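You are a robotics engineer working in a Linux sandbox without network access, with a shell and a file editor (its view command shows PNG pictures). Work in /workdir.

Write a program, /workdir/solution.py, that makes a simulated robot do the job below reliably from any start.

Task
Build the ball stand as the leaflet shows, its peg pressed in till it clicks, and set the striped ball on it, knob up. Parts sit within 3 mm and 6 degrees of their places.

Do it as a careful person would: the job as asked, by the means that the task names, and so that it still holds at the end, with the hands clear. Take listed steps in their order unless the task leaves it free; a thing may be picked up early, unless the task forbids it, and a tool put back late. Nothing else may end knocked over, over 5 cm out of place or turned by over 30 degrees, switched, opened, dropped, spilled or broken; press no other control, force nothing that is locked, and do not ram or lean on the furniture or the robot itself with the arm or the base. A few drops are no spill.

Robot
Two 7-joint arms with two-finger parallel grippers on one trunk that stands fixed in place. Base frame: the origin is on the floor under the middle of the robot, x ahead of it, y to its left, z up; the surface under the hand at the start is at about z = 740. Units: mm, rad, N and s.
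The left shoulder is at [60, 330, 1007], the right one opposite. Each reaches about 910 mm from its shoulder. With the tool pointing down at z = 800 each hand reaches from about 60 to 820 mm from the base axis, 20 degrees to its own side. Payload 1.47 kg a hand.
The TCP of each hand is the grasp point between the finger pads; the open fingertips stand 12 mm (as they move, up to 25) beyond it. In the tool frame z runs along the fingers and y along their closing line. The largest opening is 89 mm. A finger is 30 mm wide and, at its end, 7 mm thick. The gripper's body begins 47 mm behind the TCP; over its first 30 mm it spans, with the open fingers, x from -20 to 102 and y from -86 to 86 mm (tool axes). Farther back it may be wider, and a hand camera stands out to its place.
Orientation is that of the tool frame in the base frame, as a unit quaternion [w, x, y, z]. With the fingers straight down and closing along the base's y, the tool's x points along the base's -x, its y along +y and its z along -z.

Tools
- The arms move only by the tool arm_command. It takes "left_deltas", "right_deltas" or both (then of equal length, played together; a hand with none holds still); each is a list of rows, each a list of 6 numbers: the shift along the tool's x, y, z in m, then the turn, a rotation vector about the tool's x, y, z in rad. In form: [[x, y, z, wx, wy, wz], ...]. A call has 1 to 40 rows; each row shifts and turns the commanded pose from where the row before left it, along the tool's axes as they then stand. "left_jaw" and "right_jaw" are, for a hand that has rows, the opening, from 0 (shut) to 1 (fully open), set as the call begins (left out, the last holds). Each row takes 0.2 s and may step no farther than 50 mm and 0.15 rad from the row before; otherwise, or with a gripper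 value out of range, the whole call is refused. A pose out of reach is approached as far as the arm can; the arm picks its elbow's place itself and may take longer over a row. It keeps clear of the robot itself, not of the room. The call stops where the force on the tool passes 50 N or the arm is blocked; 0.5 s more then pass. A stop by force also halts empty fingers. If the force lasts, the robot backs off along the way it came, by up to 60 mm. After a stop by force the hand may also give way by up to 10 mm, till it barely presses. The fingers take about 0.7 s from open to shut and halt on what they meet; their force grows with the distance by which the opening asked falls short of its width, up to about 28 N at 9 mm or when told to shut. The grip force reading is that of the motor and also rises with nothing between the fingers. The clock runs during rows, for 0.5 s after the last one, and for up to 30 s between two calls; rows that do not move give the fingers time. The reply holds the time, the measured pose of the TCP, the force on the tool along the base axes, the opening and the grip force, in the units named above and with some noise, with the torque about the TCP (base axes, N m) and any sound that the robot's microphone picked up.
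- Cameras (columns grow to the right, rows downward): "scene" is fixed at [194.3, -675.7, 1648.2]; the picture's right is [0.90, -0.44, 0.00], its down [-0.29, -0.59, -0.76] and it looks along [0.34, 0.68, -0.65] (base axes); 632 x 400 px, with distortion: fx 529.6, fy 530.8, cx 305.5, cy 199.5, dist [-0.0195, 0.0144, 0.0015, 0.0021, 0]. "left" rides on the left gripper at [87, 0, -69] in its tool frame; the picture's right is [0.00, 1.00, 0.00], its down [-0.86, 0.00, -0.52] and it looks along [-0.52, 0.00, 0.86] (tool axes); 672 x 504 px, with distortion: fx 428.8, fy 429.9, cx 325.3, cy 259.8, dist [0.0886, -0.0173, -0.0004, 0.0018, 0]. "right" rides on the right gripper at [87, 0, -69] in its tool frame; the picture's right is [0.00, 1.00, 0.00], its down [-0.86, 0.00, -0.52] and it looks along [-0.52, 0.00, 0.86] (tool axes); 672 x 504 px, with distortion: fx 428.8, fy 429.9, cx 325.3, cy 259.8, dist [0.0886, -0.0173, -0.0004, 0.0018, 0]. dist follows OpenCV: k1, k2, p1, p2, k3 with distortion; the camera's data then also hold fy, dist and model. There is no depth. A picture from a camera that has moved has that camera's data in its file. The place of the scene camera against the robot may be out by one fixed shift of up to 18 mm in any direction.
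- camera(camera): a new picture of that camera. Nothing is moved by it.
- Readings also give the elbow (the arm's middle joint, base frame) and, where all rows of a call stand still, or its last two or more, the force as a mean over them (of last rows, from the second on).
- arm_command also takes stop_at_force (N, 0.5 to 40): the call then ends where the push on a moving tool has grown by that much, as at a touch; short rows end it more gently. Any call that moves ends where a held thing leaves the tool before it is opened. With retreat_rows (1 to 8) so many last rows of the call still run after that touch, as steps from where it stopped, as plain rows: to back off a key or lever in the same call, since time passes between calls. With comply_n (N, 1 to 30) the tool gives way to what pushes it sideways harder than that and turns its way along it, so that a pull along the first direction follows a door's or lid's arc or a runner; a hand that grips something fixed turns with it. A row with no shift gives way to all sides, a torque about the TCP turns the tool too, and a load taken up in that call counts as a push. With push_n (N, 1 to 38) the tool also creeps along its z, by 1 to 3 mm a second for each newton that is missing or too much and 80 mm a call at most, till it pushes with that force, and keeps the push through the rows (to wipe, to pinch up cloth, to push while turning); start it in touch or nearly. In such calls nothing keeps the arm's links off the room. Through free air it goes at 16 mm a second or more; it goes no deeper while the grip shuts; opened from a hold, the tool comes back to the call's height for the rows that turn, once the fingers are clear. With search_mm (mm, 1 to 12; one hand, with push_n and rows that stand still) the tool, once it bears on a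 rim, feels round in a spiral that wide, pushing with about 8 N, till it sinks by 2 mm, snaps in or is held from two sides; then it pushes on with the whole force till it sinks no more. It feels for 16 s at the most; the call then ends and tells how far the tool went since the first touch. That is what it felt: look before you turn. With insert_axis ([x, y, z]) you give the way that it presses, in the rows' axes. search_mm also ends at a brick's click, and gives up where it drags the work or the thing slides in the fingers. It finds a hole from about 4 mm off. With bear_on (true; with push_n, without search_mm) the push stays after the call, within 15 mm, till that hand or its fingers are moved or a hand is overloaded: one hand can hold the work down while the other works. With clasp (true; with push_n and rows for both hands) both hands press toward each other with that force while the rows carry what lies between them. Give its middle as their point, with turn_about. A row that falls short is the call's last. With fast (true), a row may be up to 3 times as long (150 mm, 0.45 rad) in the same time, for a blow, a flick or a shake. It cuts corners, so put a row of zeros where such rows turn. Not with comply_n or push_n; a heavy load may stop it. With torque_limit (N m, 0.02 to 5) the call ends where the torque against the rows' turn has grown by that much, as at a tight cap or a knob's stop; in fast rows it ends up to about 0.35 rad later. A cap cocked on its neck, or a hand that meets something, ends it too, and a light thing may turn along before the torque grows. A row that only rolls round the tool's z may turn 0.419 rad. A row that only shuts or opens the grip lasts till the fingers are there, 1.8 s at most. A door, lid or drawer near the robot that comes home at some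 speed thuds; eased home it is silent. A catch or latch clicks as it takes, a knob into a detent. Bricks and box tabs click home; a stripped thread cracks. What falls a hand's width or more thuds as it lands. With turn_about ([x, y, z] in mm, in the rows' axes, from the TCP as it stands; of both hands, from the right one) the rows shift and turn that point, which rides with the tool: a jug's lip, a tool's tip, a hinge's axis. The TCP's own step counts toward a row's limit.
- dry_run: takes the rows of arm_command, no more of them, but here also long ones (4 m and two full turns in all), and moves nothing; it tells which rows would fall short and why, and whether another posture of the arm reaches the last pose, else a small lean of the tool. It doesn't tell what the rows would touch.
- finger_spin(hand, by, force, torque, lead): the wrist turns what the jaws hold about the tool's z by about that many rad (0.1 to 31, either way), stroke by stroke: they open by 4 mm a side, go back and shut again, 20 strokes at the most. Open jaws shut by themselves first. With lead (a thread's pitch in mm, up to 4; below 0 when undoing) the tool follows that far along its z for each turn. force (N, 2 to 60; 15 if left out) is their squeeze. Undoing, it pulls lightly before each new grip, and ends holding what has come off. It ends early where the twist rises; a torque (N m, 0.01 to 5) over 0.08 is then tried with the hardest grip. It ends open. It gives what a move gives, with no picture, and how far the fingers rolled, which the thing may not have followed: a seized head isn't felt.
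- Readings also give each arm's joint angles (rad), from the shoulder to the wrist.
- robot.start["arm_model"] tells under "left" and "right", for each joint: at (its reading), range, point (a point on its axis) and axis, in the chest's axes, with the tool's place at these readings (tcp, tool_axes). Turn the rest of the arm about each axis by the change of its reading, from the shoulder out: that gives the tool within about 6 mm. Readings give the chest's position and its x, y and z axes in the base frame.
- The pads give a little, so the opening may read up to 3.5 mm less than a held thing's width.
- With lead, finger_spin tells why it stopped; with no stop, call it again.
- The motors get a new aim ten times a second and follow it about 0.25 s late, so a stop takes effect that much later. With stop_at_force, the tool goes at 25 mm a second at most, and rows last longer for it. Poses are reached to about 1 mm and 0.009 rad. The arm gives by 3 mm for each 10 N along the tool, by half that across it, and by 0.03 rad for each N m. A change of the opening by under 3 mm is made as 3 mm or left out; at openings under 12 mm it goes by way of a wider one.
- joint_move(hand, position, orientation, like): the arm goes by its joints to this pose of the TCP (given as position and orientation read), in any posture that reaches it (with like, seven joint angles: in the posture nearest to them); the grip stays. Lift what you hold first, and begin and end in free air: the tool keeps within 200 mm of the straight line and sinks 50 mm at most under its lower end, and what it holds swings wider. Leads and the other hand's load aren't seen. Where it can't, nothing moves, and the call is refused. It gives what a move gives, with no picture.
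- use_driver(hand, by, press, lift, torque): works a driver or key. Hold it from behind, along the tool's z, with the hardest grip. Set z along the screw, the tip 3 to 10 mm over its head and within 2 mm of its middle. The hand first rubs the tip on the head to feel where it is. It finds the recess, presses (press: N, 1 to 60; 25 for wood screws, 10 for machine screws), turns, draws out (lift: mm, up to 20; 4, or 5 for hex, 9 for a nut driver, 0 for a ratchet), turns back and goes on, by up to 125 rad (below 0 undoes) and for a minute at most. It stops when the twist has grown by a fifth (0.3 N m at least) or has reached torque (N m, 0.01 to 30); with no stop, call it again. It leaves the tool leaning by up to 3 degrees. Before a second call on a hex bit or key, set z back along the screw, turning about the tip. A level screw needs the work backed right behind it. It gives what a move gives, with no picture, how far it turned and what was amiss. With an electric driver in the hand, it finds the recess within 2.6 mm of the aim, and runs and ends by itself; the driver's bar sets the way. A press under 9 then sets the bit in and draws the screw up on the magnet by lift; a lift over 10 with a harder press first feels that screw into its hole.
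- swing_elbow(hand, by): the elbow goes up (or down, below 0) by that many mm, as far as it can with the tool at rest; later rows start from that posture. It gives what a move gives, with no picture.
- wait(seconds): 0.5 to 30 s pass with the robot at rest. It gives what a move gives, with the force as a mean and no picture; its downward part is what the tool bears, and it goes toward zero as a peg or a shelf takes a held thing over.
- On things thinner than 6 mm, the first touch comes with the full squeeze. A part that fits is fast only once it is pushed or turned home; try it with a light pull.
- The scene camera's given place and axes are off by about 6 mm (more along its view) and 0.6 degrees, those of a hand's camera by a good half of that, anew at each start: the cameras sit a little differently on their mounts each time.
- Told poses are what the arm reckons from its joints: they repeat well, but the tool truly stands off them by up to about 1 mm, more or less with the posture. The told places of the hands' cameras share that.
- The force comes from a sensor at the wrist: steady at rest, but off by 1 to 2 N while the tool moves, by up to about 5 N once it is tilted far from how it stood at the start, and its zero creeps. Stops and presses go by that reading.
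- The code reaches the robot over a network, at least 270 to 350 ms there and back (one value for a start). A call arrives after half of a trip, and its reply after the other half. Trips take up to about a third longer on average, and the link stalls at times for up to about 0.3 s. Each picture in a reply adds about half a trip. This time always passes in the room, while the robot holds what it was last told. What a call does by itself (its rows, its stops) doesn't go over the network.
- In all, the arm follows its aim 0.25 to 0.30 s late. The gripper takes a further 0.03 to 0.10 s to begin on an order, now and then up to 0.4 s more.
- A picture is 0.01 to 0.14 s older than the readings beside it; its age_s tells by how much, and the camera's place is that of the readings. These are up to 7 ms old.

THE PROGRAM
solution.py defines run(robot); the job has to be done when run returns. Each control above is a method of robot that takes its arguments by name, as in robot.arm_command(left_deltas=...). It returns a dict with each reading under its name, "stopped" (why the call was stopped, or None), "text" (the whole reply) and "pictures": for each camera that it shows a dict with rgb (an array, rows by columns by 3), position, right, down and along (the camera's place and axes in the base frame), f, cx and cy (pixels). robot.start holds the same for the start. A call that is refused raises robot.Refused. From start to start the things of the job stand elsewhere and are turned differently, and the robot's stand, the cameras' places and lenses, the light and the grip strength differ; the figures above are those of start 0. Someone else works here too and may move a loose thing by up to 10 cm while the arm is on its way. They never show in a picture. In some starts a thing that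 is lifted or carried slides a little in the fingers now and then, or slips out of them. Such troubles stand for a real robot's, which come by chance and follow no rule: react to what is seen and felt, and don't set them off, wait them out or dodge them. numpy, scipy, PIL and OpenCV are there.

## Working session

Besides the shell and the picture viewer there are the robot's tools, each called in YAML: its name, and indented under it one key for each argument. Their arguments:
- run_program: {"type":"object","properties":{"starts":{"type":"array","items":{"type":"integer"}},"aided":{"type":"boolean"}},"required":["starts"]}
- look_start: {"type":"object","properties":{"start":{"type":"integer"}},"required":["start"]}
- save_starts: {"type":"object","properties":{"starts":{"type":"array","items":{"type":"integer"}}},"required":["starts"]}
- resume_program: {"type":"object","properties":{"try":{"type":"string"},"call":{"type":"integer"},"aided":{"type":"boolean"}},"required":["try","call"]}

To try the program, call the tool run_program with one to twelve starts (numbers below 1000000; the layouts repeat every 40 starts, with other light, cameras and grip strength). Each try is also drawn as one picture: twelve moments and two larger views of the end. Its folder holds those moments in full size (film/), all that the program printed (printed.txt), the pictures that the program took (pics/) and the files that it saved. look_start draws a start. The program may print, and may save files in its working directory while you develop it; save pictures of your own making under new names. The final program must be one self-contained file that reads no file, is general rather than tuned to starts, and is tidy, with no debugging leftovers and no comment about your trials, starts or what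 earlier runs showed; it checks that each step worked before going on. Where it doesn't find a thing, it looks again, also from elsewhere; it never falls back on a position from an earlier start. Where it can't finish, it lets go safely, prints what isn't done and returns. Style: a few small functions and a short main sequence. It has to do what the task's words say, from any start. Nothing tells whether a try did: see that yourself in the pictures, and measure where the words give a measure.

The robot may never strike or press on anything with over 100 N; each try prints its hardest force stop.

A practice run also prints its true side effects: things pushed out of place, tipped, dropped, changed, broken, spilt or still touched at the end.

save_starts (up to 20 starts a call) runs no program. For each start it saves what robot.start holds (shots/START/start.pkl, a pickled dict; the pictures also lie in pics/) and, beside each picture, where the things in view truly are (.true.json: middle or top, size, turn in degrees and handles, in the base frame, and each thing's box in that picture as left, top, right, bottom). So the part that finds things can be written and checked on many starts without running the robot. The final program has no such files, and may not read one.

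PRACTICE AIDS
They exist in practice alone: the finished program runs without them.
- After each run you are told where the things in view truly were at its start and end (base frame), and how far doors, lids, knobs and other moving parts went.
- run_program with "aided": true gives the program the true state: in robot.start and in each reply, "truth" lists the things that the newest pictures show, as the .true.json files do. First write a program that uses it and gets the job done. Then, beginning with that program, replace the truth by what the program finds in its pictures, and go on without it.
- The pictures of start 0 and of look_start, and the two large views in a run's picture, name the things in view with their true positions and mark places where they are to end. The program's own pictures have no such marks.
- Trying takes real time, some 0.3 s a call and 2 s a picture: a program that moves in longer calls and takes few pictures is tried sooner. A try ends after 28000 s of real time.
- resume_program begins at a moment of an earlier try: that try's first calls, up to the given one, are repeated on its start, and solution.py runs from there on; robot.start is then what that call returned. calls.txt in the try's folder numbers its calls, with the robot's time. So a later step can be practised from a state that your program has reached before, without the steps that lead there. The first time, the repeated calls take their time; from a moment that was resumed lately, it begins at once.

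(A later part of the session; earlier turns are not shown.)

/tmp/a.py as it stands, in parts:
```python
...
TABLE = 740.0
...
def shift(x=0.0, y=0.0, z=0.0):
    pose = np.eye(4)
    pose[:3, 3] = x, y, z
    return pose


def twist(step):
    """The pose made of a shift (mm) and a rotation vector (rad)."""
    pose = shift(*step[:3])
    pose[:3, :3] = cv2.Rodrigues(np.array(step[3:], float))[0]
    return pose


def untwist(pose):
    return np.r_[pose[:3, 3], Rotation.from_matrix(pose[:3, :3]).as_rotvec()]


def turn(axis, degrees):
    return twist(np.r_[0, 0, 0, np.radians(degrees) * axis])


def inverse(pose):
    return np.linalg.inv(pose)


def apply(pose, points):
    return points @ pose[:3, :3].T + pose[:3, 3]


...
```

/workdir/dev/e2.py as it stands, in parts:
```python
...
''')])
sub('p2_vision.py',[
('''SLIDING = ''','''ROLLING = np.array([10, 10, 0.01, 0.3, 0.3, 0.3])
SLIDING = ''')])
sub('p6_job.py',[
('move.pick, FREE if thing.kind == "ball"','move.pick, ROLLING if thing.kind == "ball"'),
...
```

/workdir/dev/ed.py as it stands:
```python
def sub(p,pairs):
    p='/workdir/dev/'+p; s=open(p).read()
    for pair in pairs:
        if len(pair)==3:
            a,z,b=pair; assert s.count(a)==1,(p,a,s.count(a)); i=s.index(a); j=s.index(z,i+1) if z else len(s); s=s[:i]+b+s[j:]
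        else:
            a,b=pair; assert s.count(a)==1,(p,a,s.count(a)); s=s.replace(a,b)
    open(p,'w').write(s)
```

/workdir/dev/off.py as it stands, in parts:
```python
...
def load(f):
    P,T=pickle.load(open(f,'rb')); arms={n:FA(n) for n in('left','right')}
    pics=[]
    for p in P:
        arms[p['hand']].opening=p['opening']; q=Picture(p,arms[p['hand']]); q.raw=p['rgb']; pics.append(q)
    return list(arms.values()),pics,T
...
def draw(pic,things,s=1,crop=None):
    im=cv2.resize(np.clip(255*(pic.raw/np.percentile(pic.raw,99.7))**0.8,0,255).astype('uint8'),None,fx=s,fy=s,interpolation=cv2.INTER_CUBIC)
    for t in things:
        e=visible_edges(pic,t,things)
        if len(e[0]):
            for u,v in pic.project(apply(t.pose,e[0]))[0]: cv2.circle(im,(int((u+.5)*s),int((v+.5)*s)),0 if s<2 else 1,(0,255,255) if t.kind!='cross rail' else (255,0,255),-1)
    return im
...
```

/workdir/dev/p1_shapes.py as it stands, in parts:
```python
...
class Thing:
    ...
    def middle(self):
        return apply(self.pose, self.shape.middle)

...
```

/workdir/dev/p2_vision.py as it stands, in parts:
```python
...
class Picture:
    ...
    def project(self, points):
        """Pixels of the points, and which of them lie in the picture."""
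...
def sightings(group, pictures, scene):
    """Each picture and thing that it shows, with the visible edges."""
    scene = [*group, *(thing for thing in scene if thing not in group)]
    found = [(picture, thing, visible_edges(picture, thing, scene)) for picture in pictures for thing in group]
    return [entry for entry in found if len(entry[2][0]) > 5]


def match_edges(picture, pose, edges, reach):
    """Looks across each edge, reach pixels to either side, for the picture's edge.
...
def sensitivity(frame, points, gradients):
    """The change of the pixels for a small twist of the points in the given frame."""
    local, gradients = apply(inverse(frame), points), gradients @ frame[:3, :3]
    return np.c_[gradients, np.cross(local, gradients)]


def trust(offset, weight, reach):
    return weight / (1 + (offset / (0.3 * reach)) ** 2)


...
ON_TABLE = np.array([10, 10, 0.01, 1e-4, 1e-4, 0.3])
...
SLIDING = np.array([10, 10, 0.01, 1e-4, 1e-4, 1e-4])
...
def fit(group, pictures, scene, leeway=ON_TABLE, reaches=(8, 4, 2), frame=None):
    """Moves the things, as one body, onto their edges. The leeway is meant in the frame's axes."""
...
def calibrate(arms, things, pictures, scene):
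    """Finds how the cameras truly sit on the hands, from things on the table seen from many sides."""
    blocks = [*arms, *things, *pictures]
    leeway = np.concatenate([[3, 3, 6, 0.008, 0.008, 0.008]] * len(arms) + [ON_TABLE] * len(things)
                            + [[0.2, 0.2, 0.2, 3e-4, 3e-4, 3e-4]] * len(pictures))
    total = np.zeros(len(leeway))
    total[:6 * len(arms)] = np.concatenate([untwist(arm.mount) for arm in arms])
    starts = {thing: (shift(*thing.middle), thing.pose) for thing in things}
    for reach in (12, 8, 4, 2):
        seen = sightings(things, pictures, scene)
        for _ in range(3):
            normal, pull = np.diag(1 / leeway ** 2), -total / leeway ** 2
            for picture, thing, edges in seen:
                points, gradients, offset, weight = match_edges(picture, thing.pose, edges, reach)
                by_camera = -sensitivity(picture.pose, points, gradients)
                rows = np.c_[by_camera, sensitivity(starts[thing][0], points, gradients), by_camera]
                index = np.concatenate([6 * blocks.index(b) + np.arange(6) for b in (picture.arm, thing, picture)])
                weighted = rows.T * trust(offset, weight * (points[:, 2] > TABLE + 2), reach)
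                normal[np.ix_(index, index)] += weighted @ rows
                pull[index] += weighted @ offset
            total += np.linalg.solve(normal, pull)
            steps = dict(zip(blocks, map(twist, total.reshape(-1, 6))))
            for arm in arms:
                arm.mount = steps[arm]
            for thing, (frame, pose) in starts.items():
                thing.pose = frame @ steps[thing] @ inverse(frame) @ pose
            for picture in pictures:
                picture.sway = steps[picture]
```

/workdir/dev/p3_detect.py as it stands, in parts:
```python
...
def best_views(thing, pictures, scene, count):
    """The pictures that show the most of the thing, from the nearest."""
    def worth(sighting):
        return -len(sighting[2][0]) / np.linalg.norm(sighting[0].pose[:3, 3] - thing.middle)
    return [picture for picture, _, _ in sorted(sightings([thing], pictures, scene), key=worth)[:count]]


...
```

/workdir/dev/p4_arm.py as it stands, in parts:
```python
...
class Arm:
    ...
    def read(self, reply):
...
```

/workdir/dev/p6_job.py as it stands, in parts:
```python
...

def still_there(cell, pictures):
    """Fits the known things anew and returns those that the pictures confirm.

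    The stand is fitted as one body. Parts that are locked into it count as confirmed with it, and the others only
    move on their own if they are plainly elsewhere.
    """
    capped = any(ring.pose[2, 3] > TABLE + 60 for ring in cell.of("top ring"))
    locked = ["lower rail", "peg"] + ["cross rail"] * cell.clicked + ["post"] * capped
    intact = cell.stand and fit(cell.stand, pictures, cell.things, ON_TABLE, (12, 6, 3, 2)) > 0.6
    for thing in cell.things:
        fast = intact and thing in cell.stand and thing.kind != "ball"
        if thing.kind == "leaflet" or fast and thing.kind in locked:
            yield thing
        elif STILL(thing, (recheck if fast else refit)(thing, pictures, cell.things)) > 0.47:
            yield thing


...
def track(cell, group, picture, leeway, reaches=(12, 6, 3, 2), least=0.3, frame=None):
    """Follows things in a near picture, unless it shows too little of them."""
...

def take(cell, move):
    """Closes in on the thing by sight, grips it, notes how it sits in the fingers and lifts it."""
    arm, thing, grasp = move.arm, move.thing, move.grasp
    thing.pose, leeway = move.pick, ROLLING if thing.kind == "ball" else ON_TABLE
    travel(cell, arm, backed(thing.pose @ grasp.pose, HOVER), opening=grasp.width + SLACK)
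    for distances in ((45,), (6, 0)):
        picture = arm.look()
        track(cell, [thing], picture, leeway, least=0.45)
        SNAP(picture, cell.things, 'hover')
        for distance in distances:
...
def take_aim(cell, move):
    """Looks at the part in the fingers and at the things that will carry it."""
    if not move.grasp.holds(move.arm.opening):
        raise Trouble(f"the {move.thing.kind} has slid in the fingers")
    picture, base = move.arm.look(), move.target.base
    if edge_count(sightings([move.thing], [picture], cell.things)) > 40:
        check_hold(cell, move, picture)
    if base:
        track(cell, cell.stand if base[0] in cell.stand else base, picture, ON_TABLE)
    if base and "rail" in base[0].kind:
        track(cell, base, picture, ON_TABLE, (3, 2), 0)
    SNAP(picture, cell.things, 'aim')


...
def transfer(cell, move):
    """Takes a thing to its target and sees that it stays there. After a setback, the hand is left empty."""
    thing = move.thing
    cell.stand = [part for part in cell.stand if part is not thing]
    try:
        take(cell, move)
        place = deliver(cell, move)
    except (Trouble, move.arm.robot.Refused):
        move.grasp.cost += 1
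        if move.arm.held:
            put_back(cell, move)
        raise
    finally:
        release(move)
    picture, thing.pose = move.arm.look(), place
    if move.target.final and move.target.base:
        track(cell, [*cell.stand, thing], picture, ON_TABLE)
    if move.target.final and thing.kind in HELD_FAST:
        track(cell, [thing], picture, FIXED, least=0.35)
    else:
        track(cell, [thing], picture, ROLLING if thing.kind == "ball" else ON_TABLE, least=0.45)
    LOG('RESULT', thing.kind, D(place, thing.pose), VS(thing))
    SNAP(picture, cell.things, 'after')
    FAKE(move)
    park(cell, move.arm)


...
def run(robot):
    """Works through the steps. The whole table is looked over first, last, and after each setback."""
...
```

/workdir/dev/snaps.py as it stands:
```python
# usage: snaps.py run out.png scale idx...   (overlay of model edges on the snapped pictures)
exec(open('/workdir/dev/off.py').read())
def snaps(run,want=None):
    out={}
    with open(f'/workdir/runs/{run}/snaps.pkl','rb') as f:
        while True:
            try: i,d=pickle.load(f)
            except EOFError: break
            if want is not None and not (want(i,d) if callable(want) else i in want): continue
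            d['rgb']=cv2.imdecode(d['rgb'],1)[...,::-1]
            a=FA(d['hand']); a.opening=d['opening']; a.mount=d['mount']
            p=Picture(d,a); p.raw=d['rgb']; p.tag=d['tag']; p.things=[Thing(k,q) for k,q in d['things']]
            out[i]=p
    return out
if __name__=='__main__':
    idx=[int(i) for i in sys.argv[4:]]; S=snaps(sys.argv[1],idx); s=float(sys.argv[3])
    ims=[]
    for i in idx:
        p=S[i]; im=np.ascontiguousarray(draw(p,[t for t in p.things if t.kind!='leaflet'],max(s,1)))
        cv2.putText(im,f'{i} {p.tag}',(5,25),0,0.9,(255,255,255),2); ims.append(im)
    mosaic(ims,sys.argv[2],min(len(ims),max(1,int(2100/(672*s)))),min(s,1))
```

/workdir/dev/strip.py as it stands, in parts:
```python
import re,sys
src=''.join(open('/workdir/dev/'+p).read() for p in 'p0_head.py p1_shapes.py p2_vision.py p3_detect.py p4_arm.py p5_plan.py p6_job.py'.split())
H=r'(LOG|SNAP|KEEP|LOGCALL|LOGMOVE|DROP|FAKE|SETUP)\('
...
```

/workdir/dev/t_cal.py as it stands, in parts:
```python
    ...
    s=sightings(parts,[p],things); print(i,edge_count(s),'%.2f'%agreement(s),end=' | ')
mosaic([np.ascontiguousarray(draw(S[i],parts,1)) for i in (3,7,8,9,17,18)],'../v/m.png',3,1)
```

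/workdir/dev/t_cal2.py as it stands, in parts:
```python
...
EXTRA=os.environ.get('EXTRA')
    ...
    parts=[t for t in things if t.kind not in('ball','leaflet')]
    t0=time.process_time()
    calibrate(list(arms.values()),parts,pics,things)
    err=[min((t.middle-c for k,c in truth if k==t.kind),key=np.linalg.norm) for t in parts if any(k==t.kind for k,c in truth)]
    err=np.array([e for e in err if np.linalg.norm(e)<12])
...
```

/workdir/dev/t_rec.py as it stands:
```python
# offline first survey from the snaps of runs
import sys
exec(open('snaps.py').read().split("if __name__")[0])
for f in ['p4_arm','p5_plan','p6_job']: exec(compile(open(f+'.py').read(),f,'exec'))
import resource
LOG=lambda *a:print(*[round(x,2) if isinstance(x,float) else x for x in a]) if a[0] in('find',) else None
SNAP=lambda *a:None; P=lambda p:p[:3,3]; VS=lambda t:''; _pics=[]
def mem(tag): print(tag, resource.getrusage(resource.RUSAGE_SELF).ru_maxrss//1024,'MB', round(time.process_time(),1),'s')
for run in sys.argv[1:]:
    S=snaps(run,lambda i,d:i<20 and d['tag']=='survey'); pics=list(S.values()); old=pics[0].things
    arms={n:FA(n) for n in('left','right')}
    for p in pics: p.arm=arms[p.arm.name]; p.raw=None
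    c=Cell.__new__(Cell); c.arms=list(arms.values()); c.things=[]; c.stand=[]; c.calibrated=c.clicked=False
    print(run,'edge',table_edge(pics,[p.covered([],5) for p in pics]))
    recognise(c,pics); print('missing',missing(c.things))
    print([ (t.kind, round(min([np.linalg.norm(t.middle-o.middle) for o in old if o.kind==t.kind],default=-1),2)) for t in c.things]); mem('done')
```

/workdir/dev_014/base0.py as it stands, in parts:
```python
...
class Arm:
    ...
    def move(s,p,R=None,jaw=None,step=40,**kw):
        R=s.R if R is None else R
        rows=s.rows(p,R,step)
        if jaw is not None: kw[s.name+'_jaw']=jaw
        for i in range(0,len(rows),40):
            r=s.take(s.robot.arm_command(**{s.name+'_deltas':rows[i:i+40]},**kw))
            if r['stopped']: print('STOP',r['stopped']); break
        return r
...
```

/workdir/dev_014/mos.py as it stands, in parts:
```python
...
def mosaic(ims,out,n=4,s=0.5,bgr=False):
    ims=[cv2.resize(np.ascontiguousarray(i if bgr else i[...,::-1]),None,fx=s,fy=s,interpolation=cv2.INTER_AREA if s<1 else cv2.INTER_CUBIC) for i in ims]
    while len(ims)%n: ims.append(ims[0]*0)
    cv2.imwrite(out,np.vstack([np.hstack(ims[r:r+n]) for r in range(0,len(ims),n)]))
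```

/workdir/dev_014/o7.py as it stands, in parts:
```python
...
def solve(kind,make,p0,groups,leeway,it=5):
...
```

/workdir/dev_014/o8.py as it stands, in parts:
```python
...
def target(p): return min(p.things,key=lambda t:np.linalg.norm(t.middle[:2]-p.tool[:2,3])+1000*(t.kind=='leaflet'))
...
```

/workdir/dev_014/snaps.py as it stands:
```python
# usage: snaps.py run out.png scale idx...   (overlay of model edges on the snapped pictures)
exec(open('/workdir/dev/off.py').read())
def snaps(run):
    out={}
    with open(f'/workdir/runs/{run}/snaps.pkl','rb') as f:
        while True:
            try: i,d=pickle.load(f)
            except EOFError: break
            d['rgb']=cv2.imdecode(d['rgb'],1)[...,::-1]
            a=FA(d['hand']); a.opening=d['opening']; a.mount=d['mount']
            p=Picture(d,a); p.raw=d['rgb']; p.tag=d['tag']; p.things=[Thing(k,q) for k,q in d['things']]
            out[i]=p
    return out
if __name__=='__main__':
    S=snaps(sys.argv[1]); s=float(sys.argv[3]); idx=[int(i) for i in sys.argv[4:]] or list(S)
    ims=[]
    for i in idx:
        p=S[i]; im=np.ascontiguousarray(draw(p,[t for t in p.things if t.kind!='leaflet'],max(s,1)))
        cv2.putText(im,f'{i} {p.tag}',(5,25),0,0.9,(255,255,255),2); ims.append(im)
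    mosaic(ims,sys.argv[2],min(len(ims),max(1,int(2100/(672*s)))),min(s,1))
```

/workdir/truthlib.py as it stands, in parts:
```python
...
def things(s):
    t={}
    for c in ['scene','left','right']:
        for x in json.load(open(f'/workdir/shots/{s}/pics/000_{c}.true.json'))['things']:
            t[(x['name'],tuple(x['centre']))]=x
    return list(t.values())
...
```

```bash
cd /workdir/dev; R=$(ls ../runs | grep -E '^02[567]'); A=$(echo "$R" | awk 'NR%2'); B=$(echo "$R" | awk '!(NR%2)')
export OMP_NUM_THREADS=1 OPENBLAS_NUM_THREADS=1
(python t_cal2.py - $A > /tmp/a.txt 2>&1 & python t_cal2.py - $B > /tmp/b.txt 2>&1; wait); sort /tmp/a.txt /tmp/b.txt | tee cache/base.txt
```

```text
025_start140 bias [-0.15 -0.44] max 0.8 agree min 0.74 mean 0.858 [ 4.13  0.22 -0.77 -0.17 -0.05 -0.46] [ 2.43 -2.26 -0.91  0.04 -0.15  0.39] 16s
025_start141 bias [0.44 0.61] max 7.5 agree min 0.78 mean 0.853 [ 0.98  1.79 -5.15 -0.27 -0.04  0.  ] [ 2.81  1.51 -1.82  0.05 -0.24  0.09] 15s
025_start145 bias [ 0.24 -0.32] max 1.2 agree min 0.73 mean 0.867 [-0.2  -2.32  3.5   0.31 -0.15  0.04] [-0.89  0.13 -3.2  -0.06  0.21  0.08] 15s
025_start149 bias [-0.04 -0.2 ] max 0.7 agree min 0.83 mean 0.875 [-3.31  2.55  2.99 -0.02  0.17  0.01] [-4.05  1.98 -4.03 -0.39  0.27  0.19] 16s
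025_start151 bias [1.36 1.08] max 2.4 agree min 0.78 mean 0.856 [-1.69  1.7   3.22 -0.17 -0.33 -0.09] [-1.05  0.37  0.92 -0.06 -0.31  0.22] 16s
025_start155 bias [ 0.27 -0.17] max 0.8 agree min 0.74 mean 0.849 [ 1.24  0.61  5.92 -0.45  0.36 -0.19] [ 0.87 -1.96  3.53 -0.18 -0.05 -0.44] 16s
025_start158 bias [-0.66 -0.17] max 1.1 agree min 0.74 mean 0.825 [-0.84 -0.55 -0.81 -0.29 -0.03 -0.08] [ 2.33 -1.49  2.48 -0.05  0.53 -0.24] 16s
025_start161 bias [-0.78 -0.95] max 1.6 agree min 0.71 mean 0.803 [ 2.01  1.53 -0.35 -0.19 -0.22 -0.01] [-5.3   1.21 -5.15  0.14  0.16 -0.08] 16s
025_start167 bias [0.95 0.24] max 1.5 agree min 0.70 mean 0.853 [ 3.45 -1.45 -1.05  0.17 -0.06 -0.07] [-0.17  1.45  6.79  0.5   0.25 -0.24] 16s
025_start170 bias [-0.79 -0.23] max 1.4 agree min 0.72 mean 0.825 [ 1.73 -1.32 -1.6  -0.03 -0.11  0.03] [ 4.31  0.26  2.42  0.15 -0.28  0.05] 16s
025_start176 bias [-0.33 -0.32] max 1.2 agree min 0.49 mean 0.872 [-2.43 -4.27 -3.94  0.31  0.11  0.19] [ 2.09 -0.45  0.11 -0.07 -0.02 -0.  ] 16s
025_start179 bias [0.67 0.53] max 1.8 agree min 0.82 mean 0.865 [ 1.87 -1.75 -4.2  -0.18  0.09 -0.07] [-2.43  2.43 -1.02 -0.01 -0.11 -0.03] 17s
026_start151 bias [1.34 1.07] max 2.4 agree min 0.78 mean 0.847 [-1.82  1.73  3.24 -0.16 -0.32 -0.08] [-0.92  0.36  0.93 -0.07 -0.33  0.22] 15s
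026_start176 bias [-0.57 -0.25] max 1.4 agree min 0.42 mean 0.827 [-2.24 -3.56 -4.23  0.34  0.05  0.12] [ 1.96 -0.5  -0.07 -0.08 -0.   -0.04] 15s
026_start191 bias [-0.43 -0.04] max 0.8 agree min 0.77 mean 0.859 [ 0.09  1.9  -0.38 -0.35  0.51 -0.04] [ 0.15 -1.96  3.68  0.06 -0.22  0.12] 16s
026_start202 bias [-0.36  0.46] max 1.1 agree min 0.76 mean 0.868 [ 1.6  -1.16  6.78  0.21  0.12  0.38] [-0.51 -0.04  0.02  0.04 -0.38  0.14] 15s
026_start204 bias [ 0.73 -0.  ] max 1.2 agree min 0.65 mean 0.827 [ 2.34 -0.95 -4.02 -0.22 -0.33  0.14] [ 3.69  1.4  -0.01 -0.24  0.43  0.09] 17s
026_start207 bias [0.28 1.45] max 1.9 agree min 0.72 mean 0.855 [-0.33  1.21 -1.55 -0.36  0.02 -0.15] [ 0.04 -0.02 -0.07 -0.01 -0.03 -0.37] 16s
026_start211 bias [-1.25 -0.19] max 6.8 agree min 0.75 mean 0.845 [-2.96  0.35  1.82  0.2   0.   -0.19] [ 4.27 -1.65 -0.3   0.02  0.32 -0.09] 16s
026_start215 bias [-1.03  1.1 ] max 2.0 agree min 0.76 mean 0.838 [-1.82  2.24  2.65  0.29  0.07 -0.17] [-1.36  1.62  1.04  0.02  0.08 -0.48] 15s
026_start219 bias [ 0.52 -0.43] max 1.0 agree min 0.75 mean 0.845 [-0.69  1.76 -0.8  -0.02  0.14  0.07] [-0.81 -2.65 -1.78  0.47  0.33  0.65] 18s
026_start223 bias [-0.39 -1.11] max 1.6 agree min 0.75 mean 0.823 [-3.04  4.14 -3.15  0.12  0.08  0.16] [ 4.23  0.67  3.01 -0.06  0.17 -0.17] 17s
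026_start230 bias [2.11 0.06] max 2.7 agree min 0.83 mean 0.872 [ 1.17  0.87 -3.79  0.09  0.08  0.19] [ 2.31  0.16  0.78 -0.05 -0.19  0.  ] 17s
026_start235 bias [-0.32 -0.26] max 1.1 agree min 0.80 mean 0.867 [-2.07 -0.95  1.85  0.28 -0.01  0.03] [ 1.34 -2.46 -2.04 -0.16  0.39 -0.39] 18s
027_start242 bias [-0.18  0.12] max 0.7 agree min 0.37 mean 0.850 [-1.58 -1.96  0.09 -0.06  0.25 -0.03] [ 5.38  1.15 -1.24  0.03  0.18 -0.25] 17s
027_start249 bias [-1.56  0.95] max 2.2 agree min 0.29 mean 0.798 [ 0.57 -5.37  5.68  0.21  0.07 -0.09] [ 3.71 -1.05  3.4  -0.19  0.24 -0.07] 17s
027_start253 bias [-0.14  0.51] max 1.1 agree min 0.78 mean 0.862 [ 1.29  0.76  2.22 -0.19  0.36 -0.05] [ 0.1   1.7   0.06 -0.57 -0.03 -0.19] 16s
027_start254 bias [-0.24 -0.39] max 0.9 agree min 0.82 mean 0.867 [-1.28  2.42 -1.86 -0.26  0.22  0.27] [ 1.   -0.65 -3.13  0.24  0.06  0.38] 16s
027_start258 bias [ 0.94 -0.22] max 1.6 agree min 0.79 mean 0.848 [ 4.99  1.74 -4.43  0.18 -0.16  0.03] [-3.38  2.5  -4.5   0.04 -0.08  0.43] 17s
027_start266 bias [0.29 0.48] max 8.2 agree min 0.57 mean 0.803 [ 2.35 -1.95 -2.91  0.02  0.2  -0.25] [ 4.88  2.56  8.7   0.03 -0.34  0.08] 16s
027_start267 bias [ 0.12 -0.21] max 0.9 agree min 0.78 mean 0.863 [-2.49 -1.66  2.08 -0.11 -0.53  0.47] [-3.68  2.73  8.65 -0.04  0.13 -0.02] 17s
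027_start273 bias [ 0.08 -0.19] max 0.9 agree min 0.76 mean 0.845 [-1.06  0.12  3.71  0.01 -0.07 -0.08] [-2.41 -0.37 -5.49  0.08  0.32 -0.09] 17s
027_start274 bias [0.7  0.24] max 1.2 agree min 0.79 mean 0.864 [-1.96 -1.82  6.99 -0.19  0.09 -0.06] [ 1.38 -2.45 -5.62  0.05 -0.22  0.22] 17s
027_start276 bias [-0.29 -0.47] max 1.1 agree min 0.75 mean 0.863 [ 0.49 -0.17  3.05 -0.   -0.08  0.35] [ 2.69  0.42 -1.72 -0.26 -0.11 -0.3 ] 15s
027_start277 bias [-1.19 -2.32] max 4.2 agree min 0.27 mean 0.764 [-2.36  1.4  -1.2   0.3  -0.48  0.2 ] [-2.39 -0.02 -3.13 -0.   -0.16 -0.29] 17s
027_start278 bias [ 0.42 -0.15] max 1.2 agree min 0.73 mean 0.810 [-2.57  1.76  8.93 -0.32  0.45 -0.12] [ 2.49  2.95  0.98 -0.3   0.03 -0.01] 17s
```

```bash
cd /workdir/dev; cat > cal_v.py <<'EOF'
SCHED=eval(os.environ['SCHED'])
def calibrate(arms, things, pictures, scene):
    blocks = [*arms, *things, *pictures]
    total = np.zeros(6*len(blocks))
    total[:6 * len(arms)] = np.concatenate([untwist(arm.mount) for arm in arms])
    starts = {thing: (shift(*thing.middle), thing.pose) for thing in things}
    for reach, slack in SCHED:
        leeway = np.concatenate([[3, 3, 6, 0.008, 0.008, 0.008]] * len(arms) + [ON_TABLE] * len(things)
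                            + [slack*np.array([0.2, 0.2, 0.2, 3e-4, 3e-4, 3e-4])] * len(pictures))
        seen = sightings(things, pictures, scene)
        for _ in range(3):
            normal, pull = np.diag(1 / leeway ** 2), -total / leeway ** 2
            for picture, thing, edges in seen:
                points, gradients, offset, weight = match_edges(picture, thing.pose, edges, reach)
                by_camera = -sensitivity(picture.pose, points, gradients)
                rows = np.c_[by_camera, sensitivity(starts[thing][0], points, gradients), by_camera]
                index = np.concatenate([6 * blocks.index(b) + np.arange(6) for b in (picture.arm, thing, picture)])
                weighted = rows.T * trust(offset, weight * (points[:, 2] > TABLE + 2), reach)
                normal[np.ix_(index, index)] += weighted @ rows
                pull[index] += weighted @ offset
            total += np.linalg.solve(normal, pull)
            steps = dict(zip(blocks, map(twist, total.reshape(-1, 6))))
            for arm in arms:
                arm.mount = steps[arm]
            for thing, (frame, pose) in starts.items():
                thing.pose = frame @ steps[thing] @ inverse(frame) @ pose
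            for picture in pictures:
                picture.sway = steps[picture]
EOF
export OMP_NUM_THREADS=1 OPENBLAS_NUM_THREADS=1
H="025_start176 026_start176 027_start242 027_start249 027_start266 027_start277 026_start230 026_start151 026_start207"
(SCHED="[(24,1),(24,1),(16,1),(12,1),(8,1),(4,1),(2,1)]" python t_cal2.py cal_v.py $H > /tmp/a.txt 2>&1 & SCHED="[(24,10),(24,10),(16,10),(12,5),(8,2),(4,1),(2,1)]" python t_cal2.py cal_v.py $H > /tmp/b.txt 2>&1; wait); cat /tmp/a.txt; echo; cat /tmp/b.txt
```

```text
025_start176 bias [-0.06 -0.19] max 0.8 agree min 0.84 mean 0.894 [-2.41 -4.95 -3.96  0.29  0.11  0.22] [ 2.12 -0.52  0.03 -0.07 -0.03  0.02] 34s
026_start176 bias [ 0.02 -0.13] max 0.6 agree min 0.65 mean 0.864 [-2.5  -5.03 -4.02  0.3   0.11  0.2 ] [ 2.04 -0.62 -0.11 -0.07 -0.03  0.03] 33s
027_start242 bias [-0.13 -0.28] max 1.0 agree min 0.84 mean 0.876 [-1.44 -2.04 -0.12 -0.06  0.25 -0.02] [ 5.56  1.16 -1.55  0.05  0.23 -0.25] 30s
027_start249 bias [-0.85  0.97] max 1.7 agree min 0.80 mean 0.856 [ 0.78 -6.04  5.69  0.24  0.06 -0.06] [ 3.84 -1.09  3.79 -0.21  0.21  0.  ] 22s
027_start266 bias [ 0.66 -0.73] max 4.5 agree min 0.57 mean 0.808 [ 2.36 -1.95 -2.92  0.02  0.19 -0.25] [ 4.86  2.59  8.7   0.03 -0.34  0.09] 22s
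027_start277 bias [-0.43 -1.09] max 1.5 agree min 0.68 mean 0.853 [-4.7   0.05 -2.03  0.27 -0.47  0.27] [-3.1   0.22 -4.    0.05 -0.15 -0.24] 23s
026_start230 bias [2.11 0.06] max 2.7 agree min 0.84 mean 0.873 [ 1.17  0.87 -3.79  0.09  0.08  0.19] [ 2.32  0.16  0.78 -0.05 -0.19  0.  ] 19s
026_start151 bias [1.34 1.07] max 2.4 agree min 0.78 mean 0.847 [-1.83  1.73  3.24 -0.16 -0.32 -0.08] [-0.91  0.35  0.93 -0.07 -0.33  0.22] 17s
026_start207 bias [0.28 1.45] max 1.9 agree min 0.72 mean 0.856 [-0.33  1.21 -1.55 -0.36  0.02 -0.15] [ 0.09 -0.04 -0.07 -0.01 -0.04 -0.37] 28s

025_start176 bias [-0.06 -0.2 ] max 0.8 agree min 0.84 mean 0.894 [-2.41 -4.95 -3.96  0.29  0.11  0.22] [ 2.12 -0.52  0.04 -0.07 -0.03  0.02] 34s
026_start176 bias [ 0.02 -0.13] max 0.6 agree min 0.65 mean 0.865 [-2.5  -5.03 -4.02  0.3   0.11  0.2 ] [ 2.04 -0.62 -0.11 -0.07 -0.03  0.03] 33s
027_start242 bias [-0.14 -0.27] max 0.9 agree min 0.84 mean 0.876 [-1.43 -2.04 -0.12 -0.06  0.25 -0.02] [ 5.57  1.17 -1.54  0.05  0.22 -0.25] 29s
027_start249 bias [-0.85  0.95] max 1.7 agree min 0.81 mean 0.856 [ 0.79 -6.05  5.7   0.24  0.05 -0.05] [ 3.87 -1.07  3.77 -0.21  0.21  0.  ] 23s
027_start266 bias [ 0.26 -1.06] max 7.6 agree min 0.57 mean 0.806 [ 2.35 -1.95 -2.92  0.02  0.19 -0.25] [ 4.87  2.59  8.7   0.03 -0.34  0.09] 22s
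027_start277 bias [-0.43 -1.09] max 1.5 agree min 0.68 mean 0.853 [-4.69  0.05 -2.03  0.27 -0.47  0.27] [-3.1   0.22 -3.99  0.05 -0.15 -0.24] 19s
026_start230 bias [2.11 0.05] max 2.7 agree min 0.83 mean 0.872 [ 1.17  0.87 -3.79  0.09  0.08  0.19] [ 2.32  0.16  0.78 -0.05 -0.19  0.  ] 20s
026_start151 bias [1.32 1.08] max 2.4 agree min 0.78 mean 0.847 [-1.83  1.73  3.24 -0.16 -0.32 -0.08] [-0.89  0.34  0.93 -0.07 -0.33  0.22] 18s
026_start207 bias [0.28 1.45] max 1.9 agree min 0.72 mean 0.855 [-0.33  1.21 -1.55 -0.36  0.02 -0.15] [ 0.05 -0.02 -0.07 -0.01 -0.03 -0.37] 28s
```

```bash
cd /workdir/dev; python - <<'EOF'
s=open('t_cal2.py').read()
s=s.replace("    t0=time.process_time()\n","""    if EXTRA:
        rng=np.random.default_rng(int(EXTRA)+int(run.split('start')[1]))
        ex={n:twist(rng.normal(size=6)*[2.5,2.5,3,0.004,0.004,0.004]) for n in arms}
        for t in things:
            v=best_views(t,pics,things,4)
            if v:
                p=v[rng.integers(len(v))]; d=apply(p.told@ex[p.arm.name]@inverse(p.told),t.middle)-t.middle; t.pose=shift(d[0],d[1])@t.pose
        for p in pics: p.told=p.told@ex[p.arm.name]
    t0=time.process_time()
""")
open('t_cal2.py','w').write(s)
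EOF
export OMP_NUM_THREADS=1 OPENBLAS_NUM_THREADS=1
H=$(ls ../runs | grep -E '^02[67]' | head -20)
(EXTRA=1 SCHED="[(24,1),(24,1),(16,1),(12,1),(8,1),(4,1),(2,1)]" python t_cal2.py cal_v.py $H > /tmp/a.txt 2>&1 & EXTRA=1 SCHED="[(36,1),(28,1),(20,1),(14,1),(8,1),(4,1),(2,1)]" python t_cal2.py cal_v.py $H > /tmp/b.txt 2>&1; wait); cut -c1-75 /tmp/a.txt; echo; cut -c1-75 /tmp/b.txt
```

```text
Still running in the background as job /tmp/bash_jobs.1000/89789f6278c0 (pid 16271).
```

```bash
cd /workdir/dev; python - <<'EOF'
from ed import sub
sub('p5_plan.py' if 'def still_there' in open('p5_plan.py').read() else 'p6_job.py',[
('''def still_there(cell, pictures):
''','''def confirm_stand(cell, pictures):
    """Fits the stand as one body, from other turns too if need be. Returns whether the pictures confirm it."""
    poses, centre = [part.pose for part in cell.stand], shift(*cell.stand[0].middle)
    for yaw in (0, 12, -12, 24, -24, 36, -36, 0):
        for part, pose in zip(cell.stand, poses):
            part.pose = centre @ turn(Z, yaw) @ inverse(centre) @ pose
        if fit(cell.stand, pictures, cell.things, ON_TABLE, (12, 6, 3, 2)) > 0.6:
            return True
    return False


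def still_there(cell, pictures):
'''),
('''    The stand is fitted as one body. Parts that are locked into it count as confirmed with it, and the others only
    move on their own if they are plainly elsewhere.
''','''    Parts that are locked into the stand count as confirmed with it, and its other parts only move on their own if
    they are plainly elsewhere.
'''),
('''    intact = cell.stand and fit(cell.stand, pictures, cell.things, ON_TABLE, (12, 6, 3, 2)) > 0.6
''','''    intact = cell.stand and confirm_stand(cell, pictures)
'''),
])
sub('p6_job.py',[
('''def take(cell, move):
''','''def base_leeway(move):
    """How the things that carry a part may have moved. The views past the ball do not show how they are turned."""
    return SLIDING if move.thing.kind == "ball" else ON_TABLE


def take(cell, move):
'''),
('''        track(cell, cell.stand if base[0] in cell.stand else base, picture, ON_TABLE)
''','''        track(cell, cell.stand if base[0] in cell.stand else base, picture, base_leeway(move))
'''),
('''        track(cell, [*cell.stand, thing], picture, ON_TABLE)
    if move.target.final and thing''','''        track(cell, [*cell.stand, thing], picture, base_leeway(move))
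    if move.target.final and thing'''),
])
EOF
grep -n "confirm_stand\|base_leeway" p*.py; grep -E "TROUBLE|still|find|THING" ../runs/027_start253/log.txt | tail -60 | cut -c1-150
```

```text
p6_job.py:67:def confirm_stand(cell, pictures):
p6_job.py:86:    intact = cell.stand and confirm_stand(cell, pictures)
p6_job.py:309:def base_leeway(move):
p6_job.py:373:        track(cell, cell.stand if base[0] in cell.stand else base, picture, base_leeway(move))
p6_job.py:436:        track(cell, [*cell.stand, thing], picture, base_leeway(move))
5501 find cross rail try_out 9 0.38 None
5512 find cross rail try_askew 9 0.38 None
5539 find post try_out 48 0.47 [428.48 -26.06 749.  ]
5577 find post try_askew 48 0.47 [428.48 -26.06 749.  ]
5599 still post 0.38 
5599 THING leaflet [798.04 211.07 740.  ] yaw -1.1 tilt 27.0  | vs truth [-28.1   0.7  -0.9] yaw -0.1 tilt 27.0/0.0
5599 THING top ring [408.56 -13.84 814.  ] yaw -36.0 tilt 0.0  | vs truth [-0.4  0.2  0. ] yaw 10.0 tilt 0.0/0.0
5599 THING block [ 524.7  -155.13  740.04] yaw -0.1 tilt 0.0  | vs truth [-0.3 -0.1  0. ] yaw -0.1 tilt 0.0/0.0
5599 THING cork ring [ 574.81 -315.38  740.12] yaw -0.1 tilt 0.0  | vs truth [-0.2 -0.4  0.1] yaw -0.1 tilt 0.0/0.0
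5599 THING post [453.46 -41.48 739.96] yaw 160.9 tilt 0.0  | vs truth [ 6.5 10.5 -0. ] yaw 26.9 tilt 0.0/0.0
5599 THING peg [408.77 -13.81 745.  ] yaw 149.9 tilt 0.0  | vs truth [-0.2  0.2  0.1] yaw 16.9 tilt 0.0/0.0
5599 THING ball [408.53 -13.62 856.37] yaw 0.1 tilt 1.0  | vs truth [0.2 1.2 0.4] yaw -9.9 tilt 1.0/1.0
5599 THING post [353.58  38.61 743.54] yaw -9.8 tilt 77.3  
5599 THING post [357.43 -60.78 738.49] yaw 136.1 tilt 43.8  | vs truth [ 15.3  -1.7 -13.2] yaw 2.1 tilt 43.8/0.0
5599 TROUBLE not found: lower rail, cross rail, post
5718 still top ring 0.76 | vs truth [-0.4  0.2  0. ] yaw 9.9 tilt 0.0/0.0
5720 still block 0.92 | vs truth [-0.3 -0.1  0. ] yaw -0.0 tilt 0.0/0.0
5722 still cork ring 0.88 | vs truth [-0.1 -0.5  0.1] yaw -0.1 tilt 0.0/0.0
5725 still ball 0.8 | vs truth [0.2 1.3 0.1] yaw -10.0 tilt 0.9/1.0
5727 still post 0.57 
5729 still post 0.57 | vs truth [ 15.2  -1.7 -13.2] yaw 2.0 tilt 43.8/0.0
5763 find lower rail try_out 9 0.38 None
5779 find lower rail try_askew 9 0.38 None
5806 find cross rail try_out 9 0.38 None
5821 find cross rail try_askew 9 0.38 None
5846 find post try_out 54 0.46 [428.34  20.57 749.  ]
5893 find post try_askew 54 0.46 [428.34  20.57 749.  ]
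5907 still post 0.25 
5907 THING leaflet [798.04 211.07 740.  ] yaw -1.1 tilt 27.0  | vs truth [-28.1   0.7  -0.9] yaw -0.1 tilt 27.0/0.0
5907 THING top ring [408.64 -13.78 814.  ] yaw -36.1 tilt 0.0  | vs truth [-0.4  0.2  0. ] yaw 9.9 tilt 0.0/0.0
5907 THING block [ 524.72 -155.11  740.04] yaw -0.0 tilt 0.0  | vs truth [-0.3 -0.1  0. ] yaw -0.0 tilt 0.0/0.0
5907 THING cork ring [ 574.88 -315.54  740.12] yaw -0.1 tilt 0.0  | vs truth [-0.1 -0.5  0.1] yaw -0.1 tilt 0.0/0.0
5907 THING post [453.51 -41.45 739.96] yaw 160.9 tilt 0.0  | vs truth [ 6.5 10.5 -0. ] yaw 26.9 tilt 0.0/0.0
5907 THING peg [408.84 -13.75 745.  ] yaw 149.9 tilt 0.0  | vs truth [-0.1  0.2  0.1] yaw 16.9 tilt 0.0/0.0
5907 THING ball [408.55 -13.53 856.15] yaw 0.0 tilt 0.9  | vs truth [0.2 1.3 0.1] yaw -10.0 tilt 0.9/1.0
5907 THING post [353.49  38.78 743.54] yaw -10.8 tilt 77.3  
5907 THING post [357.27 -60.81 738.49] yaw 136.1 tilt 43.8  | vs truth [ 15.2  -1.7 -13.2] yaw 2.1 tilt 43.8/0.0
6011 still top ring 0.75 | vs truth [-0.4  0.2  0. ] yaw 10.0 tilt 0.0/0.0
6015 still block 0.93 | vs truth [-0.3 -0.1  0. ] yaw -0.1 tilt 0.0/0.0
6020 still cork ring 0.89 | vs truth [-0.2 -0.4  0.1] yaw -0.1 tilt 0.0/0.0
6028 still ball 0.8 | vs truth [0.3 1.2 0.3] yaw -10.0 tilt 0.9/1.0
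6032 still post 0.49 
6037 still post 0.53 | vs truth [ 15.4  -1.9 -13.2] yaw 1.8 tilt 43.8/0.0
6071 find lower rail try_out 9 0.38 None
6084 find lower rail try_askew 9 0.38 None
6118 find cross rail try_out 9 0.38 None
6131 find cross rail try_askew 9 0.38 None
6163 find post try_out 48 0.45 [427.17 -28.58 749.  ]
6208 find post try_askew 48 0.45 [427.17 -28.58 749.  ]
6237 still post 0.32 
6237 THING leaflet [798.04 211.07 740.  ] yaw -1.1 tilt 27.0  | vs truth [-28.1   0.7  -0.9] yaw -0.1 tilt 27.0/0.0
6237 THING top ring [408.62 -13.81 814.  ] yaw -36.0 tilt 0.0  | vs truth [-0.4  0.2  0. ] yaw 10.0 tilt 0.0/0.0
6237 THING block [ 524.69 -155.13  740.04] yaw -0.1 tilt 0.0  | vs truth [-0.3 -0.1  0. ] yaw -0.1 tilt 0.0/0.0
6237 THING cork ring [ 574.79 -315.44  740.13] yaw -0.1 tilt 0.0  | vs truth [-0.2 -0.4  0.1] yaw -0.1 tilt 0.0/0.0
6237 THING post [453.51 -41.45 739.96] yaw 160.9 tilt 0.0  | vs truth [ 6.5 10.5 -0. ] yaw 26.9 tilt 0.0/0.0
6237 THING peg [408.83 -13.78 745.  ] yaw 149.9 tilt 0.0  | vs truth [-0.2  0.2  0.1] yaw 16.9 tilt 0.0/0.0
6237 THING ball [408.59 -13.57 856.3 ] yaw -0.0 tilt 0.9  | vs truth [0.3 1.2 0.3] yaw -10.0 tilt 0.9/1.0
6237 THING post [353.54  38.5  743.54] yaw -9.7 tilt 77.3  
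6237 THING post [357.45 -60.86 738.49] yaw 135.8 tilt 43.8  | vs truth [ 15.4  -1.9 -13.2] yaw 1.8 tilt 43.8/0.0
6237 TROUBLE not found: lower rail, cross rail, post
```

```bash
cd /workdir/dev; paste -d'\n' <(cut -c1-75 /tmp/a.txt) <(cut -c1-75 /tmp/b.txt | sed 's/^.\{12\}/            /')
```

```text
026_start151 bias [1.35 1.09] max 2.5 agree min 0.78 mean 0.848 [ 0.6   1.8
             bias [1.32 1.06] max 2.4 agree min 0.78 mean 0.846 [ 0.61  1.8
026_start176 bias [ 0.02 -0.13] max 0.6 agree min 0.66 mean 0.866 [-5.78 -1
             bias [ 0.02 -0.14] max 0.6 agree min 0.66 mean 0.866 [-5.78 -1
026_start191 bias [-0.43 -0.04] max 0.8 agree min 0.77 mean 0.859 [ 1.3  -1
             bias [-0.43 -0.05] max 0.8 agree min 0.77 mean 0.860 [ 1.3  -1
026_start202 bias [-0.36  0.45] max 1.1 agree min 0.61 mean 0.854 [ 2.94 -0
             bias [-0.34  0.4 ] max 1.1 agree min 0.26 mean 0.836 [ 2.87 -0
026_start204 bias [ 0.72 -0.08] max 1.2 agree min 0.66 mean 0.831 [ 3.3  -5
             bias [ 0.73 -0.08] max 1.2 agree min 0.66 mean 0.831 [ 3.29 -5
026_start207 bias [0.3  1.45] max 1.9 agree min 0.72 mean 0.855 [ 0.35  4.9
             bias [0.3  1.45] max 1.9 agree min 0.72 mean 0.855 [ 0.35  4.9
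026_start211 bias [-1.18 -0.23] max 6.0 agree min 0.75 mean 0.844 [-1.96  3
             bias [-0.72 -1.77] max 11.9 agree min 0.76 mean 0.851 [-1.97  
026_start215 bias [-1.03  1.1 ] max 2.0 agree min 0.76 mean 0.838 [-2.33 -2
             bias [-1.04  1.1 ] max 2.0 agree min 0.76 mean 0.838 [-2.33 -2
026_start219 bias [ 0.52 -0.43] max 1.0 agree min 0.75 mean 0.845 [ 0.09  2
             bias [ 0.53 -0.44] max 1.0 agree min 0.75 mean 0.845 [ 0.09  2
026_start223 bias [-0.38 -1.07] max 1.6 agree min 0.75 mean 0.826 [-2.26  4
             bias [-0.39 -1.1 ] max 1.6 agree min 0.75 mean 0.825 [-2.26  4
026_start230 bias [2.1  0.06] max 2.7 agree min 0.83 mean 0.873 [ 2.09 -6.5
             bias [2.1  0.06] max 2.7 agree min 0.83 mean 0.872 [ 2.09 -6.5
026_start235 bias [-0.4  -0.26] max 1.1 agree min 0.54 mean 0.780 [-3.65 -4
             bias [-0.33 -0.21] max 1.1 agree min 0.79 mean 0.866 [-3.67 -4
027_start242 bias [-0.13 -0.28] max 1.0 agree min 0.84 mean 0.877 [ 0.29 -2
             bias [-0.16 -0.27] max 1.0 agree min 0.84 mean 0.877 [ 0.28 -2
027_start249 bias [-0.85  0.95] max 1.7 agree min 0.81 mean 0.856 [ 3.   -4
             bias [-0.85  0.95] max 1.7 agree min 0.82 mean 0.858 [ 2.99 -4
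027_start253 bias [-0.14  0.51] max 1.1 agree min 0.77 mean 0.861 [-0.5   1
             bias [-0.14  0.51] max 1.1 agree min 0.78 mean 0.862 [-0.5   1
027_start254 bias [-0.24 -0.38] max 0.9 agree min 0.82 mean 0.867 [-3.15  4
             bias [-0.24 -0.38] max 0.9 agree min 0.82 mean 0.867 [-3.15  4
027_start258 bias [ 0.94 -0.21] max 1.6 agree min 0.79 mean 0.848 [ 0.37  0
             bias [ 0.93 -0.21] max 1.6 agree min 0.79 mean 0.848 [ 0.37  0
027_start266 bias [ 0.87 -0.61] max 5.0 agree min 0.57 mean 0.806 [ 1.6  -1
             bias [ 0.89 -0.63] max 5.3 agree min 0.57 mean 0.806 [ 1.6  -1
027_start267 bias [ 0.12 -0.21] max 0.8 agree min 0.78 mean 0.862 [-6.05 -1
             bias [ 0.12 -0.21] max 0.8 agree min 0.78 mean 0.862 [-6.04 -1
027_start273 bias [ 0.11 -0.18] max 0.9 agree min 0.76 mean 0.846 [ 0.5   2
             bias [ 0.04 -0.2 ] max 1.1 agree min 0.76 mean 0.845 [ 0.5   2
```

```bash
cd /workdir/dev; python - <<'EOF'
from ed import sub
sub('p2_vision.py',[("    for reach in (12, 8, 4, 2):\n        seen = sightings(things, pictures, scene)","    for reach in (28, 24, 20, 16, 12, 8, 4, 2):\n        seen = sightings(things, pictures, scene)")])
s=open('t_rec.py').read()
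s=s.replace("if a[0] in('find',) else None","if a[0] in('-',) else None")
s=s[:s.index("    print([ (t.kind")]+"""    truth=pickle.load(open(f'cache/{run}.pkl','rb'))[1]
    print([ (t.kind[:4], round(float(min([np.linalg.norm(t.middle-c) for k,c in truth if k==t.kind],default=-1)),1)) for t in c.things[1:]],flush=True)
"""
s=s.replace("for k,c in truth","for k,q in truth").replace("t.middle-c)","t.middle-q)")
open('t_rec.py','w').write(s)
EOF
export OMP_NUM_THREADS=1 OPENBLAS_NUM_THREADS=1
(python t_rec.py 027_start277 026_start211 027_start266 > /tmp/a.txt 2>&1 & python t_rec.py 025_start141 027_start249 026_start176 > /tmp/b.txt 2>&1; wait); cat /tmp/a.txt /tmp/b.txt
```

```text
027_start277 edge 208.0
missing []
[('ball', 1.5), ('top ', 1.2), ('lowe', 0.9), ('cros', 1.1), ('bloc', 1.3), ('cork', 1.5), ('post', 1.3), ('post', 1.2), ('post', 1.3), ('post', 1.1), ('peg', 1.2)]
026_start211 edge 208.0
missing []
[('ball', 0.7), ('top ', 1.6), ('lowe', 1.4), ('cros', 1.0), ('bloc', 1.1), ('cork', 1.6), ('post', 0.9), ('post', 0.7), ('post', 0.8), ('post', 1.3), ('peg', 0.5)]
027_start266 edge 208.0
missing []
[('ball', 1.2), ('top ', 1.0), ('lowe', 0.3), ('cros', 1.0), ('bloc', 0.5), ('cork', 0.9), ('post', 1.0), ('post', 1.1), ('post', 1.0), ('post', 1.2), ('peg', 0.6)]
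025_start141 edge 208.0
missing []
[('ball', 1.3), ('top ', 0.8), ('lowe', 0.6), ('cros', 0.7), ('bloc', 0.7), ('cork', 0.8), ('post', 0.6), ('post', 1.1), ('post', 0.9), ('post', 0.4), ('peg', 0.9)]
027_start249 edge 233.0
missing ['peg']
[('ball', 1.4), ('top ', 1.5), ('lowe', 1.4), ('cros', 1.7), ('bloc', 1.0), ('cork', 0.8), ('post', 1.3), ('post', 1.4), ('post', 1.5), ('post', 1.2)]
026_start176 edge 290.5
missing []
[('ball', 0.9), ('top ', 0.6), ('lowe', 0.4), ('cros', 0.3), ('bloc', 0.5), ('cork', 0.6), ('post', 0.6), ('post', 0.3), ('post', 0.3), ('post', 0.4), ('peg', 0.3)]
```

```bash
cd /workdir/dev; grep -E "find peg|still peg|THING peg|TROUBLE|adopt peg" ../runs/027_start249/log.txt | head -12 | cut -c1-170
cat > /tmp/t.py <<'EOF'
exec(open('snaps.py').read().split("if __name__")[0])
LOG=lambda *a:None
run='027_start249'
S=snaps(run,lambda i,d:i<40 and d['tag']=='survey')
found,truth=pickle.load(open(f'cache/{run}.pkl','rb')); print([(k,Thing(k,q).middle) for k,q in found if k=='peg'])
peg=[t for t in S[39].things if t.kind=='peg'][0]; print(peg.middle)
ims=[]
for i,p in S.items():
    if i>=20: break
    px,ok=p.project(peg.middle[None])
    if ok[0]:
        u,v=px[0].astype(int); im=draw(p,[peg],3); im=np.pad(im,((150,150),(150,150),(0,0)))[3*v:3*v+300,3*u:3*u+300].copy(); cv2.putText(im,str(i),(5,25),0,0.9,(255,255,255),2); ims.append(im)
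mosaic(ims,'../v/m.png',5,1)
EOF
python /tmp/t.py
```

```text
 391 find peg try_out 12 0.47 [857.09 146.8  748.  ]
 625 adopt peg 0.29 0.36 4.48 [-2.44 -0.65 -1.96 -4.95  7.    0.  ]
 625 still peg 0.29 | vs truth [247.8 148.7  -0. ] yaw 2.4 tilt 90.0/91.0
 627 adopt peg 0.27 0.26 2.69 [-1.89  1.67  0.72  2.05  3.41  0.  ]
 629 adopt peg 0.28 0.29 8.52 [  6.61   3.56  -3.     7.65 -12.12  -0.  ]
 757 adopt peg 0.26 0.28 2.99 [ 1.51 -0.89 -1.99 -2.37 -4.21  0.  ]
 760 adopt peg 0.28 0.31 5.41 [-1.47 -2.34 -4.38 -4.08  2.35 -0.  ]
 876 find peg try_out 16 0.79 [614.74   1.01 748.  ]
 876 find peg try_askew 16 0.79 [614.74   1.01 748.  ]
 919 adopt peg 0.74 0.75 0.62 [-0.6  -0.01 -0.06 -0.01  1.43  0.  ]
 919 still peg 0.74 | vs truth [-1.1  0.8  0. ] yaw 0.7 tilt 90.0/91.0
 919 THING peg [597.77   0.42 748.  ] yaw -178.3 tilt 90.0 new | vs truth [-1.1  0.8  0. ] yaw 0.7 tilt 90.0/91.0
[('peg', array([857.09, 146.8 , 748.  ]))]
[614.87   0.79 748.  ]
```

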